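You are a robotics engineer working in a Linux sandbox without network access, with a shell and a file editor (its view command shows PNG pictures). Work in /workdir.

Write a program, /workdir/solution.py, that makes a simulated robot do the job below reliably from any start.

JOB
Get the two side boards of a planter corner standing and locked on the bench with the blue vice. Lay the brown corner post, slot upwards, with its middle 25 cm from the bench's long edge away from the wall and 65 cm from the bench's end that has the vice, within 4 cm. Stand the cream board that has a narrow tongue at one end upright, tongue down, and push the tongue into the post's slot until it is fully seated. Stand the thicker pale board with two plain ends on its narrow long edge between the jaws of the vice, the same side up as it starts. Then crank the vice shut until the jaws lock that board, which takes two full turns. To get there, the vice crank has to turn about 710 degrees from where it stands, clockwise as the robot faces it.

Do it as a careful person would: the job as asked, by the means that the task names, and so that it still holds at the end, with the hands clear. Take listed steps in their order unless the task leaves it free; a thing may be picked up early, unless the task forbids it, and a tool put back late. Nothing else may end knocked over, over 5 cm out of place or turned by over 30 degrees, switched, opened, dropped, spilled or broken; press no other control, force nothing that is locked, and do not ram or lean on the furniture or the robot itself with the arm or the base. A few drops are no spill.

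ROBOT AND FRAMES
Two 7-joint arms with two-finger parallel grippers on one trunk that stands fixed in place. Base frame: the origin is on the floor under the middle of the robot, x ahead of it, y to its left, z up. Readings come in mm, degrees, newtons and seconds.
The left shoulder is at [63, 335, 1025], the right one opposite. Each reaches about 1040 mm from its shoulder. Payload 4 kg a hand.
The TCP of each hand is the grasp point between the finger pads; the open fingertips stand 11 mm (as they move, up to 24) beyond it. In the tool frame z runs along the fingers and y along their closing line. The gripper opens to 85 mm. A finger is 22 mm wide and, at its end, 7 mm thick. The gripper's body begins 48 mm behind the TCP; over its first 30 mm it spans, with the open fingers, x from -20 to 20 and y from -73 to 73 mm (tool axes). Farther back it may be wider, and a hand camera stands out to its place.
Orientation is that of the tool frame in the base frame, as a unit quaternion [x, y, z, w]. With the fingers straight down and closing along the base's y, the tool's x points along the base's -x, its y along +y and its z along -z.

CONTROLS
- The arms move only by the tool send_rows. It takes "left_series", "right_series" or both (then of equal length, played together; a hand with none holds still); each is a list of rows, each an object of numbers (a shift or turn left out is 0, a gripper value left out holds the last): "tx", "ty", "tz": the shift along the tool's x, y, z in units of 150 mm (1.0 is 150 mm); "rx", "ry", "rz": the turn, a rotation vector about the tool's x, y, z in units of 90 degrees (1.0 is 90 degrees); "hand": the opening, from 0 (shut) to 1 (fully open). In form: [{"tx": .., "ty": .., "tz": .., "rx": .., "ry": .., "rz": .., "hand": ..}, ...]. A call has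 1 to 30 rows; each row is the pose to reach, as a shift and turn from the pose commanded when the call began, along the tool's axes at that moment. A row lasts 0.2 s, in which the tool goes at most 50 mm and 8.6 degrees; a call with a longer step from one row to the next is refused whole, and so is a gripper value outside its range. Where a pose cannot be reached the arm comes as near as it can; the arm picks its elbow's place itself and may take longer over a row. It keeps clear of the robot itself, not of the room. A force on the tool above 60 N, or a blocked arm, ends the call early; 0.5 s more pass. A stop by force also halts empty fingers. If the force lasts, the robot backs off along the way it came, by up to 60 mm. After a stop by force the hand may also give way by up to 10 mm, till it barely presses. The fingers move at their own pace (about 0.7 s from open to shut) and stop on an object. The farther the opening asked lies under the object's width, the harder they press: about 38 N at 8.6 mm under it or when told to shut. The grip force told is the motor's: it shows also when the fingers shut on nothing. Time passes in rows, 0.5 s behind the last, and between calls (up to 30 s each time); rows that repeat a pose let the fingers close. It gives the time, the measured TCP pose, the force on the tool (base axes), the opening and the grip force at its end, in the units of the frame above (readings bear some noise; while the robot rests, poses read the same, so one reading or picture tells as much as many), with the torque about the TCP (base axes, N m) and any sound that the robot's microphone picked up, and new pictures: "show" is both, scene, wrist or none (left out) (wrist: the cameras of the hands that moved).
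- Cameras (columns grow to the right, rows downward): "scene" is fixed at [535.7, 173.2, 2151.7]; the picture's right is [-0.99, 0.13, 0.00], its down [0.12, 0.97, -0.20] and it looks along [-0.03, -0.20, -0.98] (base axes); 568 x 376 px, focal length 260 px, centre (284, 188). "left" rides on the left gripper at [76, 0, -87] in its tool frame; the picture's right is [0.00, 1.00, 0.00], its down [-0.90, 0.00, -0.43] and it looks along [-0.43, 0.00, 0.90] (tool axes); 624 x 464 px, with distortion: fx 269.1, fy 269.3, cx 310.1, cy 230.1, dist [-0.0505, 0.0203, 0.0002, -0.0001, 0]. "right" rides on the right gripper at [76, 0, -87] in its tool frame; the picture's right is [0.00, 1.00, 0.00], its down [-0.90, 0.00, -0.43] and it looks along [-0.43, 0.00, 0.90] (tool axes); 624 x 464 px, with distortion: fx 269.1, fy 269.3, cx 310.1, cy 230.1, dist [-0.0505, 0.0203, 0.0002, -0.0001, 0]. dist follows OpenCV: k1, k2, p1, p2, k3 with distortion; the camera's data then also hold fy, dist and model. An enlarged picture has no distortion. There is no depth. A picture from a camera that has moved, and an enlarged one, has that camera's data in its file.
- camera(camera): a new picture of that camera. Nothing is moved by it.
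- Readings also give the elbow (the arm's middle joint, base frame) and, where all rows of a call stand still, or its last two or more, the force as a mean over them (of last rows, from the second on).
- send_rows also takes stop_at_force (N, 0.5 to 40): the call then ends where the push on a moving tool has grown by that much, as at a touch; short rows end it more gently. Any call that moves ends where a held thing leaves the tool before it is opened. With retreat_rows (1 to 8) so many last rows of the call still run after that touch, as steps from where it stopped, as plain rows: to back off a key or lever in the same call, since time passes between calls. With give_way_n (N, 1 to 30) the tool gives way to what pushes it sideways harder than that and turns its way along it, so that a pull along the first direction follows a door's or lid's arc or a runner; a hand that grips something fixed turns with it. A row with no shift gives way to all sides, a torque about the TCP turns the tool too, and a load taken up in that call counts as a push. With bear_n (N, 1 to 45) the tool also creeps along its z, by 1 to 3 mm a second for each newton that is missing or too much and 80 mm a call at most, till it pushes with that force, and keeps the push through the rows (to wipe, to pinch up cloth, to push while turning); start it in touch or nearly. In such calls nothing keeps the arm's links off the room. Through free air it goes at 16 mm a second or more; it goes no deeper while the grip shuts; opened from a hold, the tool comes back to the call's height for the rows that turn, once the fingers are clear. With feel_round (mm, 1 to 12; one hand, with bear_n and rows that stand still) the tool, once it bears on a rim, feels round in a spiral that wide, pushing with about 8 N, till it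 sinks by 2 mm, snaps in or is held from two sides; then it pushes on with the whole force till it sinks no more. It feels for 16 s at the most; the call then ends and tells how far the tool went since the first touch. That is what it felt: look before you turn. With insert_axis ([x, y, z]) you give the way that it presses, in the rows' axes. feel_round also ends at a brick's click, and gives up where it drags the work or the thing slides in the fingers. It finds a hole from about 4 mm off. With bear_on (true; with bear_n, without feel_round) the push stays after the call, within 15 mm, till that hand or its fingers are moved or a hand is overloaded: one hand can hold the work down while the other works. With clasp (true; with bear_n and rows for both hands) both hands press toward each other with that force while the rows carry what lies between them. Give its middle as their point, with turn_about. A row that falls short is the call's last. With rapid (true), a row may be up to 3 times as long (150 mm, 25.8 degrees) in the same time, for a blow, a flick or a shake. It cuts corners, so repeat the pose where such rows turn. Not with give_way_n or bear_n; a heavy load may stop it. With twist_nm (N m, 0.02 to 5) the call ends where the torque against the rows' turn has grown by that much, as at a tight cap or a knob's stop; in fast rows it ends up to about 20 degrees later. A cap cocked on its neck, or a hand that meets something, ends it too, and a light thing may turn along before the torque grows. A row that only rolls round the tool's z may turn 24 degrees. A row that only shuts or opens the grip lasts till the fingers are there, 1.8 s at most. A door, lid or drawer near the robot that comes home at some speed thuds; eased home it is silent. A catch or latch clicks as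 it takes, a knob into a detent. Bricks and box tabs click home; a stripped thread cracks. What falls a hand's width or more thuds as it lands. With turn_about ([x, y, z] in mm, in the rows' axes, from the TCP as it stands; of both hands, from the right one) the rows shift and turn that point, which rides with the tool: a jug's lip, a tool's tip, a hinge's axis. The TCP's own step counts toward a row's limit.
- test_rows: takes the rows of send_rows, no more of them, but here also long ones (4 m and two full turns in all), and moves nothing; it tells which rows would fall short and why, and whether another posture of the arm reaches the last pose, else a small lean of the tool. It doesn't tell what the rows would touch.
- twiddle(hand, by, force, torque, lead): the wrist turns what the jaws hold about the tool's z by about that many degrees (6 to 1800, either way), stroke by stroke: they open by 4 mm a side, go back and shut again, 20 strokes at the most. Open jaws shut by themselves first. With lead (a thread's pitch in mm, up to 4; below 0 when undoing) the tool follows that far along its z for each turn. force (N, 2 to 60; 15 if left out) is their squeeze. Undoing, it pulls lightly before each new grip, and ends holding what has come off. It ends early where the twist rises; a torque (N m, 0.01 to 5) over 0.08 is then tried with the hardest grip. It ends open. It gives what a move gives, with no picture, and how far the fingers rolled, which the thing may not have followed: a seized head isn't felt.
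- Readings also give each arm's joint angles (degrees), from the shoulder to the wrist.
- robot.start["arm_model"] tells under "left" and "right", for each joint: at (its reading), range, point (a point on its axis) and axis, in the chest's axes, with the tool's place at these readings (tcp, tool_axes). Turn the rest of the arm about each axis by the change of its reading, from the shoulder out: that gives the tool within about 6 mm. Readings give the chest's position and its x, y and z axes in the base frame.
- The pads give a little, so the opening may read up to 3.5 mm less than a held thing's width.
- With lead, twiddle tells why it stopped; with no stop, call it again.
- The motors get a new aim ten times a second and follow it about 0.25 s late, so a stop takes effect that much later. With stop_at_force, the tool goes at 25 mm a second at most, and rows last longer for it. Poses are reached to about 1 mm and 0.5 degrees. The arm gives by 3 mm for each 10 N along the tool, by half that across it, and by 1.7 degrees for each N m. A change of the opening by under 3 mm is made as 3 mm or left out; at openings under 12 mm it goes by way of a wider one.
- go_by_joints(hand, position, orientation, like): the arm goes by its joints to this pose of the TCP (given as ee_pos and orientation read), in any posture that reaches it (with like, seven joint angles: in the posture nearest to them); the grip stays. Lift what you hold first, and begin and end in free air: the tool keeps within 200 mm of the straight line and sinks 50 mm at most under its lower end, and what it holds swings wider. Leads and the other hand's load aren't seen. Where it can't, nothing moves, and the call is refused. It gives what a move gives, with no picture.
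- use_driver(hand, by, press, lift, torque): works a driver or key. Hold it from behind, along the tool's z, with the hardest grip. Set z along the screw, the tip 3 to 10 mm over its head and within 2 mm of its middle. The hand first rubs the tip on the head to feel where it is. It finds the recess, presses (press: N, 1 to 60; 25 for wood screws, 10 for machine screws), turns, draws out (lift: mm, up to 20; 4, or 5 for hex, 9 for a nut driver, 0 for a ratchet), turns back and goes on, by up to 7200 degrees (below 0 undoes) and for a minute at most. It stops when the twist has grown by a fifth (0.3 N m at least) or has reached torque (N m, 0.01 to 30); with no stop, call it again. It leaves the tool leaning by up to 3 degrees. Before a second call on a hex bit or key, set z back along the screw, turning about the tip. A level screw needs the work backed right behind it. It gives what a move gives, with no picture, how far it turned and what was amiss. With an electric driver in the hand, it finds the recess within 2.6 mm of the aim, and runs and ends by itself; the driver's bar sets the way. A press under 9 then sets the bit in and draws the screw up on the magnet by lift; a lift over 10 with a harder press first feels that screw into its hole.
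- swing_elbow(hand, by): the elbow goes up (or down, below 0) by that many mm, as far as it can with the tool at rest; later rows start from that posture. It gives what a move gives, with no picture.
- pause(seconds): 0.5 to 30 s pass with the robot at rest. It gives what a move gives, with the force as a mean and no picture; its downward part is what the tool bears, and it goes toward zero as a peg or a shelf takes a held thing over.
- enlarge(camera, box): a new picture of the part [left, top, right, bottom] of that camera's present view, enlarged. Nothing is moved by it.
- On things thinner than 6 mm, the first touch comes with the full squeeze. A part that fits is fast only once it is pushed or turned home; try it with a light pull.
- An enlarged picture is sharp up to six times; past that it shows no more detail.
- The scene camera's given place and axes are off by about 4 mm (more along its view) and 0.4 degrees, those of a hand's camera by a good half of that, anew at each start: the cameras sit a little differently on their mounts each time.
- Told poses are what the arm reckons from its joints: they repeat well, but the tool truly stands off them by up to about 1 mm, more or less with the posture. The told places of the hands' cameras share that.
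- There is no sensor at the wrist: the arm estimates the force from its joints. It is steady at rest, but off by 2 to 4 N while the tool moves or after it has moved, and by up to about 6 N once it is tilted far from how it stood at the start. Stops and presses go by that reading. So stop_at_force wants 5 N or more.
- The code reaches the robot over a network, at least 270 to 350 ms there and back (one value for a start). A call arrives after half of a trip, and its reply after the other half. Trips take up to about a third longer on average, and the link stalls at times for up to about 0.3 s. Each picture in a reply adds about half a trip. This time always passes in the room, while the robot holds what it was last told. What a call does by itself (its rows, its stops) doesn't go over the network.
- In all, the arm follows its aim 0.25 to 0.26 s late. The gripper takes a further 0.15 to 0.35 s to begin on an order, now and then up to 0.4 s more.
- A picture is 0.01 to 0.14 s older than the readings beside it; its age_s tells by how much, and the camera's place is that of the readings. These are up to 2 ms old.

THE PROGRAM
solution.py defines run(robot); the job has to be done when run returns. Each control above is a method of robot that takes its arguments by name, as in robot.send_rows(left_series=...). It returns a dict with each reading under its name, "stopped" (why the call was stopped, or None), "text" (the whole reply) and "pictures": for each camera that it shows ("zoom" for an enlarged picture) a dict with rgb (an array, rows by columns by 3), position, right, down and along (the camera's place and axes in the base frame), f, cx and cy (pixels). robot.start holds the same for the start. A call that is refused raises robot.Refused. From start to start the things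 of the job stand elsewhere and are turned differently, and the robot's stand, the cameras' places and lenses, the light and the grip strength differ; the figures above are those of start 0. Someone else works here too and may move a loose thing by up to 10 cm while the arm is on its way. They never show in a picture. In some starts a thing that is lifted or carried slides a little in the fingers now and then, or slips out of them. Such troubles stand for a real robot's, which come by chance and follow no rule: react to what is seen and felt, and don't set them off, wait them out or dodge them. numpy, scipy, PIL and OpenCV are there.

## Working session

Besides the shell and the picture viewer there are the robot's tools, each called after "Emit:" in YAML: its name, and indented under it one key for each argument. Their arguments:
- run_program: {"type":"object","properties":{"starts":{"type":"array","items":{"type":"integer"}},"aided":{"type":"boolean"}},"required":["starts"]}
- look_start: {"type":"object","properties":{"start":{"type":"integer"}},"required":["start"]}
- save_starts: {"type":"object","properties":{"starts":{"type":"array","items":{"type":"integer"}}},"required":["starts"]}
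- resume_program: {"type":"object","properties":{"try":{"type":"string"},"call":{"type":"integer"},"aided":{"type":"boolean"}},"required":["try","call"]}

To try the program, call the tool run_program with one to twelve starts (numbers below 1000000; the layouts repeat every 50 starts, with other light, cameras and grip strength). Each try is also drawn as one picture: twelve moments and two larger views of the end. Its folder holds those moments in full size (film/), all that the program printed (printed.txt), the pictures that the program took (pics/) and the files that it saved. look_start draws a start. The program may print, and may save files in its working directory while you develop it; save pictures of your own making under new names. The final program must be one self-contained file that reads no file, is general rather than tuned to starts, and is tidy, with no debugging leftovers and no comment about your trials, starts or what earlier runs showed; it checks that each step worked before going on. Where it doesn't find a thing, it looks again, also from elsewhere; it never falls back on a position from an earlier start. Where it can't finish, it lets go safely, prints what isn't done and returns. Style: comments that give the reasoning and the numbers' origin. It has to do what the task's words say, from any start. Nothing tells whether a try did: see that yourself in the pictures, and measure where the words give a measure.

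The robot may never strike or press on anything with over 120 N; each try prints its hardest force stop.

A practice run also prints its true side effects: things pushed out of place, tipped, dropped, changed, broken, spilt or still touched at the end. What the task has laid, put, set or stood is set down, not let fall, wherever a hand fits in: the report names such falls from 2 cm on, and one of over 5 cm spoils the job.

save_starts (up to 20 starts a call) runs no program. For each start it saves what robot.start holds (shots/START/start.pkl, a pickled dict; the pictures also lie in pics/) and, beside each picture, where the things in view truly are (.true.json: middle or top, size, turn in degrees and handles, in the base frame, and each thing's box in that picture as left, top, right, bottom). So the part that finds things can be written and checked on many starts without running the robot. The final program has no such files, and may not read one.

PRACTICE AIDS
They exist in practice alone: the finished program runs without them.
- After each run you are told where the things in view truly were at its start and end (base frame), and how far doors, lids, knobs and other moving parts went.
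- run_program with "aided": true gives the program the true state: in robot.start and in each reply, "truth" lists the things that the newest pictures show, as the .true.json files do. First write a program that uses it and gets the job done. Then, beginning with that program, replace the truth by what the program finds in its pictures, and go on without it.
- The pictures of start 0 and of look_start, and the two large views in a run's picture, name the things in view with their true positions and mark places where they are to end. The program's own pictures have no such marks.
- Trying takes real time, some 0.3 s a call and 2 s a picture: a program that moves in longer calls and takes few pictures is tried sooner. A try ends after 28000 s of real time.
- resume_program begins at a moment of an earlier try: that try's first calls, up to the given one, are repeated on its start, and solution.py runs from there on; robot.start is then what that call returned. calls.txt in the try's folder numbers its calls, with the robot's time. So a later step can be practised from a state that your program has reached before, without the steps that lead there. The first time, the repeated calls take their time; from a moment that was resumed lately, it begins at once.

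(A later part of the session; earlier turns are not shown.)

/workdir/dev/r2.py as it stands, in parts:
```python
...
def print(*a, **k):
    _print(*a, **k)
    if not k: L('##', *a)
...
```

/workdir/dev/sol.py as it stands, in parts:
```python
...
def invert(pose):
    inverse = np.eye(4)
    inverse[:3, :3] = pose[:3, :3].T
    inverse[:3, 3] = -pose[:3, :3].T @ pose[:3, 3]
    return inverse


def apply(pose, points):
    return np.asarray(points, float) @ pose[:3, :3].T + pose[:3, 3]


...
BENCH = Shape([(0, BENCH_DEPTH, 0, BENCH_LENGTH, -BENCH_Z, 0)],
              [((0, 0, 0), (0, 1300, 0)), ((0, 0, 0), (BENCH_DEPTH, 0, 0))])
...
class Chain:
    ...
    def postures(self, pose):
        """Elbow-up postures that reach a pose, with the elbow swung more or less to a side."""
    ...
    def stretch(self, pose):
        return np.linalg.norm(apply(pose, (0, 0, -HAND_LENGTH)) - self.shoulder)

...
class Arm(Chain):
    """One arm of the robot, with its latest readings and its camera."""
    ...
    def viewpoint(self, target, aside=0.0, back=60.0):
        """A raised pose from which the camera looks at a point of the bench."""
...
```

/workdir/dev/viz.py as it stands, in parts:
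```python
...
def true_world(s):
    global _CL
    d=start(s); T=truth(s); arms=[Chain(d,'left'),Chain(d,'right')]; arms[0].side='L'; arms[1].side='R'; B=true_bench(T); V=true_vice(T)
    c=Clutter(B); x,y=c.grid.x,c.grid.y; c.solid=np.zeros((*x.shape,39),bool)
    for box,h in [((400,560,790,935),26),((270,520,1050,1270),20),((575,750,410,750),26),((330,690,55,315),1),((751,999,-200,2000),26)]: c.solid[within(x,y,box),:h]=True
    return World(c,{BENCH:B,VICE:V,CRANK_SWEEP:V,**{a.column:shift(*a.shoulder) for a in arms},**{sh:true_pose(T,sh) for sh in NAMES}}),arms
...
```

Emit:
run_program:
  starts: [63,64,66,68,71,73,75,76,77,78,79,80]
  aided: true

```text
start 63: the program ran to its end; ended at 380 s after 142 calls; force stops 0; side effects: none; picture: runs/031_start63/film.png
truly, at the start (base frame, mm): mortised post middle [426.0, 429.0, 882.0], turned -144.0 degrees; joinery bench top top [233.0, 940.0, 850.0], turned -45.0 degrees; tenoned rail middle [26.0, 760.0, 865.0], turned -27.0 degrees; mortise top [426.0, 429.0, 875.0], turned -144.0 degrees; door rail middle [700.0, 522.0, 885.0], turned 44.0 degrees; vice jaws top [612.0, 216.0, 900.0], turned -45.0 degrees; vice crank middle [480.0, 84.0, 974.0], turned to 0.0 degrees (shut 0.0, open 1800.0)
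truly, at the end (base frame, mm): mortised post middle [394.0, 605.0, 882.0], turned -165.0 degrees; joinery bench top top [233.0, 940.0, 850.0], turned -45.0 degrees; tenoned rail middle [394.0, 605.0, 976.0], turned -16.0 degrees; mortise top [394.0, 605.0, 875.0], turned -165.0 degrees; door rail middle [619.0, 223.0, 935.0], turned -45.0 degrees; vice crank middle [477.0, 88.0, 974.0], turned to 714.4 degrees (shut 0.0, open 1800.0)
truly, parts that move: vice crank turns from 0 (shut) to 1800 (open) degrees: 0 at the start, 0 to 714.4 on the way, 714.4 at the end; vice jaw slides from 0 (shut) to 50 (open) mm: 0 at the start, 0 to 19.8 on the way, 19.8 at the end; radio tuning knob turns from 0 (shut) to 270 (open) degrees: 0 at the start, 0 to 0 on the way, 0 at the end; radio volume knob turns from 0 (shut) to 270 (open) degrees: 0 at the start, 0 to 0 on the way, 0 at the end; wax warmer switch turns from 0 (shut) to 90 (open) degrees: 0 at the start, 0 to 0 on the way, 0 at the end
Trying again: the left hand was stopped (stopped in row 1 (left hand): the held thing left the tool; the commanded pose is now the measured one).
The job is done.
pobL1.2 t0 x0 h0 | toSL1.1 t35 x-15 h139 | toSL1.1 t25 x-14 h133 | plVL1.6 t15 x-3 h85 | crank left 0.5 [0.42, -0.0, -0.91] sim 380 s, 142 calls, 31 pics

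start 64: the program ran to its end; ended at 443 s after 160 calls; force stops 0; side effects: none; picture: runs/031_start64/film.png
truly, at the start (base frame, mm): mortised post middle [532.0, -249.0, 882.0], turned -102.0 degrees; joinery bench top top [780.0, 250.0, 850.0], turned -90.0 degrees; tenoned rail middle [577.0, 416.0, 865.0], turned -143.0 degrees; mortise top [532.0, -249.0, 875.0], turned -102.0 degrees; door rail middle [822.0, -106.0, 885.0], turned 130.0 degrees; vice jaws top [536.0, -530.0, 900.0], turned -90.0 degrees; vice crank middle [349.0, -530.0, 974.0], turned to 0.0 degrees (shut 0.0, open 1800.0)
truly, at the end (base frame, mm): mortised post middle [653.0, -99.0, 882.0], turned -106.0 degrees; joinery bench top top [780.0, 250.0, 850.0], turned -90.0 degrees; tenoned rail middle [653.0, -99.0, 976.0], turned -39.0 degrees; mortise top [653.0, -99.0, 875.0], turned -106.0 degrees; door rail middle [545.0, -531.0, 935.0], turned 90.0 degrees; vice jaws top [536.0, -530.0, 900.0], turned -90.0 degrees; vice crank middle [349.0, -525.0, 974.0], turned to 714.3 degrees (shut 0.0, open 1800.0)
truly, parts that move: vice crank turns from 0 (shut) to 1800 (open) degrees: 0 at the start, 0 to 714.3 on the way, 714.3 at the end; vice jaw slides from 0 (shut) to 50 (open) mm: 0 at the start, 0 to 19.8 on the way, 19.8 at the end; wax warmer switch turns from 0 (shut) to 90 (open) degrees: 0 at the start, 0 to 0 on the way, 0 at the end; radio volume knob turns from 0 (shut) to 270 (open) degrees: 0 at the start, 0 to 0 on the way, 0 at the end; radio tuning knob turns from 0 (shut) to 270 (open) degrees: 0 at the start, 0 to 0 on the way, 0 at the end
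The job is done.
plbL2.6 t-45 x8 h0 | pobR4.1 t0 x0 h0 | tobL1.7 t0 x0 h0 | toSL1.1 t35 x-15 h129 | plVR0.8 t0 x0 h45 | crank right 0.8 [0.42, 0.58, -0.69] sim 443 s, 160 calls, 31 pics

start 66: the program ran to its end; ended at 580 s after 198 calls; force stops 0; side effects: none; picture: runs/031_start66/film.png
truly, at the start (base frame, mm): mortised post middle [597.0, -126.0, 882.0], turned -11.0 degrees; joinery bench top top [830.0, 500.0, 850.0], turned -90.0 degrees; tenoned rail middle [697.0, 363.0, 865.0], turned 89.0 degrees; mortise top [597.0, -126.0, 875.0], turned -11.0 degrees; door rail middle [879.0, 158.0, 885.0], turned -121.0 degrees; vice jaws top [586.0, -280.0, 900.0], turned -90.0 degrees; vice crank middle [399.0, -280.0, 974.0], turned to 0.0 degrees (shut 0.0, open 1800.0); vice jaw middle [536.0, -280.0, 930.0], slid to 0.0 (shut 0.0, open 50.0)
truly, at the end (base frame, mm): mortised post middle [707.0, 151.0, 882.0], turned 15.0 degrees; joinery bench top top [830.0, 500.0, 850.0], turned -90.0 degrees; tenoned rail middle [706.0, 151.0, 976.0], turned 8.0 degrees; door rail middle [596.0, -281.0, 935.0], turned 90.0 degrees; vice crank middle [399.0, -275.0, 974.0], turned to 714.0 degrees (shut 0.0, open 1800.0)
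truly, parts that move: vice crank turns from 0 (shut) to 1800 (open) degrees: 0 at the start, 0 to 714 on the way, 714 at the end; vice jaw slides from 0 (shut) to 50 (open) mm: 0 at the start, 0 to 19.8 on the way, 19.8 at the end; radio volume knob turns from 0 (shut) to 270 (open) degrees: 0 at the start, 0 to 0 on the way, 0 at the end; radio tuning knob turns from 0 (shut) to 270 (open) degrees: 0 at the start, 0 to 0 on the way, 0 at the end; wax warmer switch turns from 0 (shut) to 90 (open) degrees: 0 at the start, 0 to 0 on the way, 0 at the end
The job is done.
plbR6.7 t45 x-123 drag h0 | plbL1.5 t15 x-3 h0 | tobL0.8 t0 x0 h0 | pobR1.5 t0 x0 h0 | pobL2.2 t-15 x0 h30 | toSL0.8 t35 x-15 h138 | plVR1.5 t0 x0 h60 | crank left 0.6 [0.42, -0.31, -0.85] sim 579 s, 198 calls, 39 pics

start 68: the program ran to its end; ended at 430 s after 149 calls; force stops 0; side effects: none; picture: runs/031_start68/film.png
truly, at the start (base frame, mm): mortised post middle [252.0, 520.0, 882.0], turned 47.0 degrees; joinery bench top top [198.0, 905.0, 850.0], turned -45.0 degrees; tenoned rail middle [63.0, 760.0, 865.0], turned -135.0 degrees; mortise top [252.0, 520.0, 875.0], turned 47.0 degrees; door rail middle [513.0, 714.0, 885.0], turned -45.0 degrees; vice jaws top [577.0, 181.0, 900.0], turned -45.0 degrees; vice crank middle [445.0, 49.0, 974.0], turned to 0.0 degrees (shut 0.0, open 1800.0); vice jaw middle [542.0, 146.0, 930.0], slid to 0.0 (shut 0.0, open 50.0)
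truly, at the end (base frame, mm): mortised post middle [355.0, 568.0, 882.0], turned 60.0 degrees; joinery bench top top [198.0, 905.0, 850.0], turned -45.0 degrees; tenoned rail middle [355.0, 568.0, 976.0], turned 145.0 degrees; door rail middle [583.0, 189.0, 935.0], turned -45.0 degrees; vice crank middle [441.0, 53.0, 974.0], turned to 714.0 degrees (shut 0.0, open 1800.0)
truly, parts that move: vice crank turns from 0 (shut) to 1800 (open) degrees: 0 at the start, 0 to 714 on the way, 714 at the end; vice jaw slides from 0 (shut) to 50 (open) mm: 0 at the start, 0 to 19.8 on the way, 19.8 at the end; wax warmer switch turns from 0 (shut) to 90 (open) degrees: 0 at the start, 0 to 0 on the way, 0 at the end; radio volume knob turns from 0 (shut) to 270 (open) degrees: 0 at the start, 0 to 0 on the way, 0 at the end; radio tuning knob turns from 0 (shut) to 270 (open) degrees: 0 at the start, 0 to 0 on the way, 0 at the end
Trying again: the fingers did not get round the tongued board.
The job is done.
pobL4.4 t0 x0 h0 | tobL1.1 t0 x0 h0 | tobL1.0 t0 x0 h0 | toSL0.7 t35 x-15 h137 | plVL2.7 t0 x0 h80 | crank left 0.5 [0.42, -0.0, -0.91] sim 429 s, 149 calls, 33 pics

start 71: the program ran to its end; ended at 405 s after 148 calls; force stops 0; side effects: none; picture: runs/031_start71/film.png
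truly, at the start (base frame, mm): mortised post middle [332.0, 528.0, 882.0], turned -157.0 degrees; joinery bench top top [233.0, 940.0, 850.0], turned -45.0 degrees; tenoned rail middle [-1.0, 746.0, 865.0], turned 112.0 degrees; mortise top [332.0, 528.0, 875.0], turned -157.0 degrees; door rail middle [590.0, 769.0, 885.0], turned -53.0 degrees; vice jaws top [612.0, 216.0, 900.0], turned -45.0 degrees; vice crank middle [480.0, 84.0, 974.0], turned to 0.0 degrees (shut 0.0, open 1800.0)
truly, at the end (base frame, mm): mortised post middle [392.0, 604.0, 882.0], turned -135.0 degrees; joinery bench top top [233.0, 940.0, 850.0], turned -45.0 degrees; tenoned rail middle [392.0, 603.0, 976.0], turned 66.0 degrees; door rail middle [620.0, 222.0, 935.0], turned -45.0 degrees; vice jaws top [612.0, 216.0, 900.0], turned -45.0 degrees; vice crank middle [476.0, 88.0, 974.0], turned to 713.6 degrees (shut 0.0, open 1800.0)
truly, parts that move: vice crank turns from 0 (shut) to 1800 (open) degrees: 0 at the start, 0 to 713.6 on the way, 713.6 at the end; vice jaw slides from 0 (shut) to 50 (open) mm: 0 at the start, 0 to 19.8 on the way, 19.8 at the end; radio volume knob turns from 0 (shut) to 270 (open) degrees: 0 at the start, 0 to 0 on the way, 0 at the end; radio tuning knob turns from 0 (shut) to 270 (open) degrees: 0 at the start, 0 to 0 on the way, 0 at the end; wax warmer switch turns from 0 (shut) to 90 (open) degrees: 0 at the start, 0 to 0 on the way, 0 at the end; disc drawer slides from 0 (shut) to 359 (open) mm: 0 at the start, 0 to 0 on the way, 0 at the end
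Trying again: the plain board is not where it was.
The job is done.
plbL6.9 t30 x-5 l35 h1 | plbL10.9 t33 x-105 l45 drag h7 | pobL1.8 t0 x0 h0 | toSL1.7 t25 x-14 h130 | plVL0.9 t0 x0 h60 | crank left 0.5 [0.42, -0.0, -0.91] sim 404 s, 148 calls, 33 pics

start 73: the program ran to its end; ended at 494 s after 174 calls; force stops 0; side effects: none; picture: runs/031_start73/film.png
truly, at the start (base frame, mm): mortised post middle [586.0, 47.0, 882.0], turned 99.0 degrees; joinery bench top top [830.0, 550.0, 850.0], turned -90.0 degrees; tenoned rail middle [593.0, 611.0, 865.0], turned 155.0 degrees; mortise top [586.0, 47.0, 875.0], turned 99.0 degrees; door rail middle [982.0, 93.0, 885.0], turned 112.0 degrees; vice jaws top [586.0, -230.0, 900.0], turned -90.0 degrees; vice crank middle [399.0, -230.0, 974.0], turned to 0.0 degrees (shut 0.0, open 1800.0); vice jaw middle [536.0, -230.0, 930.0], slid to 0.0 (shut 0.0, open 50.0)
truly, at the end (base frame, mm): mortised post middle [706.0, 203.0, 882.0], turned 105.0 degrees; joinery bench top top [830.0, 550.0, 850.0], turned -90.0 degrees; tenoned rail middle [707.0, 203.0, 976.0], turned 146.0 degrees; mortise top [706.0, 203.0, 875.0], turned 105.0 degrees; door rail middle [596.0, -227.0, 935.0], turned 90.0 degrees; vice crank middle [399.0, -225.0, 974.0], turned to 713.8 degrees (shut 0.0, open 1800.0)
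truly, parts that move: vice crank turns from 0 (shut) to 1800 (open) degrees: 0 at the start, 0 to 713.8 on the way, 713.8 at the end; vice jaw slides from 0 (shut) to 50 (open) mm: 0 at the start, 0 to 19.8 on the way, 19.8 at the end; wax warmer switch turns from 0 (shut) to 90 (open) degrees: 0 at the start, 0 to 0 on the way, 0 at the end; radio volume knob turns from 0 (shut) to 270 (open) degrees: 0 at the start, 0 to 0 on the way, 0 at the end; radio tuning knob turns from 0 (shut) to 270 (open) degrees: 0 at the start, 0 to 0 on the way, 0 at the end
The job is done.
plbL9.1 t-33 x5 l-45 h8 | pobL4.3 t-15 x0 h0 | tobL1.6 t0 x0 h0 | toSL1.1 t35 x-15 h142 | plVL3.5 t45 x-8 h120 | crank left 0.5 [0.42, -0.0, -0.91] sim 494 s, 174 calls, 33 pics

start 75: the program ran to its end; ended at 371 s after 131 calls; force stops 0; side effects: none; picture: runs/031_start75/film.png
truly, at the start (base frame, mm): mortised post middle [291.0, 579.0, 882.0], turned 170.0 degrees; joinery bench top top [233.0, 940.0, 850.0], turned -45.0 degrees; tenoned rail middle [91.0, 766.0, 865.0], turned -124.0 degrees; mortise top [291.0, 579.0, 875.0], turned 170.0 degrees; door rail middle [506.0, 645.0, 885.0], turned -43.0 degrees; vice jaws top [612.0, 216.0, 900.0], turned -45.0 degrees; vice crank middle [480.0, 84.0, 974.0], turned to 0.0 degrees (shut 0.0, open 1800.0)
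truly, at the end (base frame, mm): mortised post middle [393.0, 600.0, 882.0], turned 150.0 degrees; joinery bench top top [233.0, 940.0, 850.0], turned -45.0 degrees; tenoned rail middle [393.0, 600.0, 976.0], turned -165.0 degrees; mortise top [393.0, 600.0, 875.0], turned 150.0 degrees; door rail middle [618.0, 224.0, 935.0], turned -45.0 degrees; vice crank middle [477.0, 88.0, 974.0], turned to 714.2 degrees (shut 0.0, open 1800.0)
truly, parts that move: vice crank turns from 0 (shut) to 1800 (open) degrees: 0 at the start, 0 to 714.3 on the way, 714.2 at the end; vice jaw slides from 0 (shut) to 50 (open) mm: 0 at the start, 0 to 19.8 on the way, 19.8 at the end; radio tuning knob turns from 0 (shut) to 270 (open) degrees: 0 at the start, 0 to 0 on the way, 0 at the end; wax warmer switch turns from 0 (shut) to 90 (open) degrees: 0 at the start, 0 to 0 on the way, 0 at the end; radio volume knob turns from 0 (shut) to 270 (open) degrees: 0 at the start, 0 to 0 on the way, 0 at the end
The job is done.
pobL6.1 t0 x0 h0 | tobL1.7 t0 x0 h0 | toSL1.8 t45 x-16 h144 | plVL3.7 t0 x0 h90 | crank left 0.5 [0.42, -0.0, -0.91] sim 371 s, 131 calls, 27 pics

start 76: the program ran to its end; ended at 381 s after 132 calls; force stops 0; side effects: none; picture: runs/031_start76/film.png
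truly, at the start (base frame, mm): mortised post middle [374.0, 388.0, 882.0], turned -71.0 degrees; joinery bench top top [198.0, 905.0, 850.0], turned -45.0 degrees; tenoned rail middle [197.0, 655.0, 865.0], turned -9.0 degrees; mortise top [374.0, 388.0, 875.0], turned -71.0 degrees; door rail middle [629.0, 533.0, 885.0], turned -146.0 degrees; vice jaws top [577.0, 181.0, 900.0], turned -45.0 degrees; vice crank middle [445.0, 49.0, 974.0], turned to 0.0 degrees (shut 0.0, open 1800.0)
truly, at the end (base frame, mm): mortised post middle [353.0, 571.0, 882.0], turned -150.0 degrees; joinery bench top top [198.0, 905.0, 850.0], turned -45.0 degrees; tenoned rail middle [353.0, 571.0, 976.0], turned 22.0 degrees; mortise top [353.0, 571.0, 875.0], turned -150.0 degrees; door rail middle [581.0, 191.0, 935.0], turned 135.0 degrees; vice crank middle [441.0, 52.0, 974.0], turned to 714.3 degrees (shut 0.0, open 1800.0)
truly, parts that move: vice crank turns from 0 (shut) to 1800 (open) degrees: 0 at the start, 0 to 714.3 on the way, 714.3 at the end; vice jaw slides from 0 (shut) to 50 (open) mm: 0 at the start, 0 to 19.8 on the way, 19.8 at the end; radio tuning knob turns from 0 (shut) to 270 (open) degrees: 0 at the start, 0 to 0 on the way, 0 at the end; radio volume knob turns from 0 (shut) to 270 (open) degrees: 0 at the start, 0 to 0 on the way, 0 at the end
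Trying again: the fingers shut to 0 mm on the plain board.
The job is done.
pobL1.3 t0 x0 h0 | toSL1.0 t35 x-15 h96 | plVL0.9 t0 x0 h45 | plVL0.9 t0 x0 h44 | crank left 0.5 [0.42, -0.0, -0.91] sim 380 s, 132 calls, 29 pics

start 77: the program ran to its end; ended at 475 s after 175 calls; force stops 0; side effects: none; picture: runs/031_start77/film.png
truly, at the start (base frame, mm): mortised post middle [575.0, 301.0, 882.0], turned 83.0 degrees; joinery bench top top [830.0, 500.0, 850.0], turned -90.0 degrees; tenoned rail middle [734.0, 300.0, 865.0], turned -73.0 degrees; mortise top [575.0, 301.0, 875.0], turned 83.0 degrees; door rail middle [755.0, 35.0, 885.0], turned 9.0 degrees; vice jaws top [586.0, -280.0, 900.0], turned -90.0 degrees; vice crank middle [399.0, -280.0, 974.0], turned to 0.0 degrees (shut 0.0, open 1800.0); vice jaw middle [536.0, -280.0, 930.0], slid to 0.0 (shut 0.0, open 50.0)
truly, at the end (base frame, mm): mortised post middle [704.0, 149.0, 882.0], turned 135.0 degrees; joinery bench top top [830.0, 500.0, 850.0], turned -90.0 degrees; tenoned rail middle [704.0, 149.0, 976.0], turned 143.0 degrees; mortise top [704.0, 149.0, 875.0], turned 135.0 degrees; door rail middle [596.0, -281.0, 935.0], turned 90.0 degrees; vice crank middle [399.0, -275.0, 974.0], turned to 714.3 degrees (shut 0.0, open 1800.0)
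truly, parts that move: vice crank turns from 0 (shut) to 1800 (open) degrees: 0 at the start, 0 to 714.3 on the way, 714.3 at the end; vice jaw slides from 0 (shut) to 50 (open) mm: 0 at the start, 0 to 19.8 on the way, 19.8 at the end; radio tuning knob turns from 0 (shut) to 270 (open) degrees: 0 at the start, 0 to 0 on the way, 0 at the end; radio volume knob turns from 0 (shut) to 270 (open) degrees: 0 at the start, 0 to 0 on the way, 0 at the end; wax warmer switch turns from 0 (shut) to 90 (open) degrees: 0 at the start, 0 to 0 on the way, 0 at the end
Trying again: the plain board is not where it was.
Trying again: the left hand was stopped (stopped in row 6 (left hand): the held thing left the tool; the commanded pose is now the measured one).
The job is done.
plbR0.8 t30 x-5 h0 | pobL2.3 t-15 x0 h0 | toSL1.1 t35 x-15 h97 | toSL1.6 t25 x-14 h72 | plVR1.8 t-30 x5 h59 | crank left 0.6 [0.42, -0.31, -0.85] sim 474 s, 175 calls, 37 pics

start 78: the program ran to its end; ended at 376 s after 132 calls; force stops 0; side effects: none; picture: runs/031_start78/film.png
truly, at the start (base frame, mm): mortised post middle [719.0, 17.0, 882.0], turned 95.0 degrees; tenoned rail middle [578.0, 464.0, 865.0], turned 141.0 degrees; mortise top [719.0, 17.0, 875.0], turned 95.0 degrees; door rail middle [925.0, 204.0, 885.0], turned 96.0 degrees; vice jaws top [636.0, -280.0, 900.0], turned -90.0 degrees; vice crank middle [449.0, -280.0, 974.0], turned to 0.0 degrees (shut 0.0, open 1800.0); vice jaw middle [586.0, -280.0, 930.0], slid to 0.0 (shut 0.0, open 50.0)
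truly, at the end (base frame, mm): mortised post middle [755.0, 152.0, 882.0], turned -135.0 degrees; tenoned rail middle [755.0, 152.0, 976.0], turned -150.0 degrees; door rail middle [646.0, -279.0, 935.0], turned 90.0 degrees; vice jaws top [636.0, -280.0, 900.0], turned -90.0 degrees; vice crank middle [449.0, -275.0, 974.0], turned to 714.1 degrees (shut 0.0, open 1800.0)
truly, parts that move: vice crank turns from 0 (shut) to 1800 (open) degrees: 0 at the start, 0 to 714.1 on the way, 714.1 at the end; vice jaw slides from 0 (shut) to 50 (open) mm: 0 at the start, 0 to 19.8 on the way, 19.8 at the end; radio volume knob turns from 0 (shut) to 270 (open) degrees: 0 at the start, 0 to 0 on the way, 0 at the end; radio tuning knob turns from 0 (shut) to 270 (open) degrees: 0 at the start, 0 to 0 on the way, 0 at the end
The job is done.
plbL7.4 t0 x0 l35 h62 | pobL3.9 t-30 x1 h60 | toSL1.6 t25 x-14 h129 | plVR0.8 t0 x0 h60 | crank left 0.6 [0.42, -0.31, -0.85] sim 375 s, 132 calls, 26 pics

start 79: the program ran to its end; ended at 473 s after 166 calls; force stops 0; side effects: none; picture: runs/031_start79/film.png
truly, at the start (base frame, mm): mortised post middle [621.0, 246.0, 882.0], turned -52.0 degrees; joinery bench top top [830.0, 500.0, 850.0], turned -90.0 degrees; tenoned rail middle [570.0, 521.0, 865.0], turned 48.0 degrees; mortise top [621.0, 246.0, 875.0], turned -52.0 degrees; door rail middle [909.0, 206.0, 885.0], turned -50.0 degrees; vice jaws top [586.0, -280.0, 900.0], turned -90.0 degrees; vice crank middle [399.0, -280.0, 974.0], turned to 0.0 degrees (shut 0.0, open 1800.0); vice jaw middle [536.0, -280.0, 930.0], slid to 0.0 (shut 0.0, open 50.0)
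truly, at the end (base frame, mm): mortised post middle [706.0, 152.0, 882.0], turned 0.0 degrees; joinery bench top top [830.0, 500.0, 850.0], turned -90.0 degrees; tenoned rail middle [706.0, 152.0, 976.0], turned 137.0 degrees; mortise top [706.0, 152.0, 875.0], turned 0.0 degrees; door rail middle [596.0, -278.0, 935.0], turned -90.0 degrees; vice crank middle [399.0, -275.0, 974.0], turned to 714.2 degrees (shut 0.0, open 1800.0)
truly, parts that move: vice crank turns from 0 (shut) to 1800 (open) degrees: 0 at the start, 0 to 714.2 on the way, 714.2 at the end; vice jaw slides from 0 (shut) to 50 (open) mm: 0 at the start, 0 to 19.8 on the way, 19.8 at the end; wax warmer switch turns from 0 (shut) to 90 (open) degrees: 0 at the start, 0 to 0 on the way, 0 at the end; radio volume knob turns from 0 (shut) to 270 (open) degrees: 0 at the start, 0 to 0 on the way, 0 at the end; radio tuning knob turns from 0 (shut) to 270 (open) degrees: 0 at the start, 0 to 0 on the way, 0 at the end
Trying again: the left hand was stopped (stopped in row 15 (left hand): the held thing left the tool; the commanded pose is now the measured one).
Trying again: the right hand was stopped (stopped in row 9 (right hand): the held thing left the tool; the commanded pose is now the measured one).
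The job is done.
plbL7.0 t-30 x5 l-35 h62 | pobL1.5 t-15 x0 h0 | toSL1.0 t35 x-15 h137 | plVR1.2 t0 x0 h44 | plVR0.6 t0 x0 h44 | crank left 0.6 [0.42, -0.31, -0.85] sim 472 s, 165 calls, 34 pics

start 80: the program ran to its end; ended at 503 s after 174 calls; force stops 0; side effects: none; picture: runs/031_start80/film.png
truly, at the start (base frame, mm): mortised post middle [427.0, 512.0, 882.0], turned 97.0 degrees; joinery bench top top [198.0, 905.0, 850.0], turned -45.0 degrees; tenoned rail middle [230.0, 696.0, 865.0], turned -118.0 degrees; mortise top [427.0, 512.0, 875.0], turned 97.0 degrees; door rail middle [647.0, 654.0, 885.0], turned 0.0 degrees; vice jaws top [577.0, 181.0, 900.0], turned -45.0 degrees; vice crank middle [445.0, 49.0, 974.0], turned to 0.0 degrees (shut 0.0, open 1800.0)
truly, at the end (base frame, mm): mortised post middle [360.0, 568.0, 882.0], turned 74.0 degrees; joinery bench top top [198.0, 905.0, 850.0], turned -45.0 degrees; tenoned rail middle [360.0, 568.0, 976.0], turned 83.0 degrees; door rail middle [585.0, 186.0, 935.0], turned -45.0 degrees; vice crank middle [441.0, 52.0, 974.0], turned to 714.1 degrees (shut 0.0, open 1800.0)
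truly, parts that move: vice crank turns from 0 (shut) to 1800 (open) degrees: 0 at the start, 0 to 714.1 on the way, 714.1 at the end; vice jaw slides from 0 (shut) to 50 (open) mm: 0 at the start, 0 to 19.8 on the way, 19.8 at the end; radio volume knob turns from 0 (shut) to 270 (open) degrees: 0 at the start, 0 to 0 on the way, 0 at the end; radio tuning knob turns from 0 (shut) to 270 (open) degrees: 0 at the start, 0 to 0 on the way, 0 at the end; wax warmer switch turns from 0 (shut) to 90 (open) degrees: 0 at the start, 0 to 0 on the way, 0 at the end
Trying again: the left hand was stopped (stopped in row 5 (left hand): the held thing left the tool; the commanded pose is now the measured one).
Trying again: the left hand was stopped (stopped in row 2 (left hand): the held thing left the tool; the commanded pose is now the measured one).
The job is done.
pobL4.2 t0 x0 h0 | tobL1.7 t0 x0 h0 | pobL1.3 t0 x0 h0 | toSL1.2 t35 x-15 h142 | plVL1.2 t15 x-3 h60 | plVL1.1 t-15 x3 h59 | crank left 0.5 [0.42, -0.0, -0.91] sim 502 s, 174 calls, 39 pics
```

```bash
cd /workdir/dev; for r in 031_start68 031_start76; do grep -B7 -A9 "## Trying" ../runs/$r/log.txt | cut -c1-210; echo; done
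```

```text
  116 c33   l 30 {'stop_at_force': 10}  [  62.9  759.5 1070.1] F [0.1 1.2 1.9] w 85.2 0.1  
  120 c34   l 17 {'stop_at_force': 10}  [ 61.6 759.2 985.4] F [0.4 1.3 0.8] w 85.2 0.1  
  120 c35 fit 10 track tongued sup 0.80 ends 0.87 by [-0.9 -1.3  0. ] [0.  0.  0.2] err [-1.3  0.8  0. ] yaw -0.2 tilt 0/0.0
  123 c37   l 1  {'hand': 0.8705882352941177} [ 61.8 759.2 985.9] F [0.4 1.3 0.7] w 74.4 0.0  
  126 c38   l 10 {'stop_at_force': 10}  [ 61.8 760.2 940.7] F [0.2 1.8 1.4] w 74.4 0.0  
  126 c39 fit 11 track tongued sup 0.80 ends 0.84 by [-0.3 -0.   0. ] [ 0.  0. -0.] err [-1.1  1.   0. ] yaw -0.2 tilt 0/0.0
  130 c40   l 14 {'stop_at_force': 10}  [ 62.  761.2 894. ] F [-0.1  1.1  3.1] w 74.4 0.2 HELD ten [14 55 30] z865 t0 stopped in row 13 (left hand): the force on the tool changed by as much as was asked; the co
  130 c40 ## Trying again: the fingers did not get round the tongued board.
  132 c41   l 5   [ 62.7 760.5 958.9] F [-1.5  2.  -0.4] w 74.4 0.0  
  134 c42   l 9   [  62.   761.5 1220.4] F [-1.1  1.9  1.6] w 74.4 0.1  
  136 c43   l 1  {'hand': 1.0} [  61.9  761.6 1219.9] F [-1.2  1.6  1.8] w 85.2 0.1  
  144 c45 spot 12 post sup 0.93 ends 0.88 err [-2.6 -1.1  0.5] yaw 0.2 tilt 0/0.0
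  155 c51 spot 13 tongued sup 0.83 ends 0.85 err [-0.4 -0.7  0. ] yaw -0.1 tilt 0/0.0
  155 c51 spot 14 tongued sup 0.84 ends 0.81 err [-0.1 -0.8  0. ] yaw -0.2 tilt 0/0.0
  155 c51 fit 13 track tongued sup 0.84 ends 0.87 by [-0.  -0.2  0. ] [0.  0.  0.1] err [-0.5 -0.7  0. ] yaw -0.2 tilt 0/0.0
  155 c51 spot 12 plain sup 0.93 ends 0.91 err [-2.9 -0.7  0. ] yaw -0.2 tilt 0/0.0
  155 c51 PLAN tobL1.0 t0 x0 h0 3s

  190 c63   l 8 {'stop_at_force': 10}  [ 627.3  533.6 1033.8] F [-0.2 -0.1 -0.3] w 85.3 0.0  
  190 c64 fit 18 track plain sup 0.78 ends 0.75 by [-0.1 -0.9  0. ] [0. 0. 0.] err [-1.9 -0.1  0. ] yaw -0.2 tilt 0/0.0
  193 c66   l 1  {'hand': 0.7411764705882353} [ 627.3  533.5 1034.2] F [-0.2 -0.2 -0.3] w 63.4 0.0  
  196 c67   l 10 {'stop_at_force': 10}  [626.8 532.9 988.1] F [-1.8 -1.5  0. ] w 63.4 0.1  
  196 c68 fit 19 track plain sup 0.74 ends nan by [-0.   0.1  0. ] [ 0.  0. -0.] err [-2.  0.  0.] yaw -0.3 tilt 0/0.0
  200 c69   l 14 {'stop_at_force': 10}  [628.7 532.7 924. ] F [-0.8  0.3  0.6] w 63.4 0.0  
  203 c70   l 1  {'hand': 0.0} [628.7 532.7 924. ] F [-0.8  0.1  0.6] w 0.0 26.0 HELD doo [ 35 -68  39] z885 t0 
  203 c70 ## Trying again: the fingers shut to 0 mm on the plain board.
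  205 c71   l 1  {'hand': 0.7058823529411765} [628.7 532.7 924. ] F [-0.8  0.3  0.5] w 60.1 0.0  
  207 c72   l 5   [628.4 532.3 988.8] F [-1.2 -0.4  0.1] w 60.1 0.1  
  209 c73   l 8   [ 608.2  524.8 1220. ] F [-0.5  0.6 -1. ] w 60.1 0.0  
  211 c74   l 1  {'hand': 1.0} [ 608.   525.1 1220.4] F [-1.2  0.4  0.2] w 85.3 0.0  
  218 c76 spot 20 post sup 0.91 ends 0.87 err [-3.3  0.3  0.5] yaw -0.1 tilt 0/0.0
  234 c82 spot 21 plain sup 0.89 ends 0.89 err [-2.5  0.4  0. ] yaw -0.3 tilt 0/0.0
  234 c82 spot 22 plain sup 0.84 ends 0.73 err [-2.6  0.9  0. ] yaw -0.3 tilt 0/0.0
  234 c82 fit 21 track plain sup 0.89 ends 0.89 by [ 0.4  0.1 -0. ] [0.  0.  0.1] err [-2.5  0.4  0. ] yaw -0.3 tilt 0/0.0
  234 c82 PLAN plVL0.9 t0 x0 h44 1s
```

```bash
cd /workdir/dev; cat > t41.py <<'EOF'
from viz import *
import collections
bad=collections.Counter(); n=0
for s in (0,3,9,13,14,18):
    w,arms=true_world(s); B=w[BENCH]
    pts=[apply(B,(x,y,0)) for x in range(-100,760,120) for y in range(-50,1700,170)]+[np.array([600,y,850.]) for y in (-450,0,450)]
    for p in pts:
        arm=min(arms,key=lambda a:np.linalg.norm(p-a.shoulder))
        for aside,back in ((0,60),(20,120),(-20,120)):
            pose=Arm.viewpoint(arm,p,aside,back); n+=1
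            if not len(arm.postures(pose)): bad[s]+=1; print(s,arm.side,apply(invert(B),p).round(),aside,'stretch %.0f'%arm.stretch(pose)) if bad[s]<6 else 0
print(n,bad)
EOF
python3 t41.py
```

```text
1638 Counter()
```

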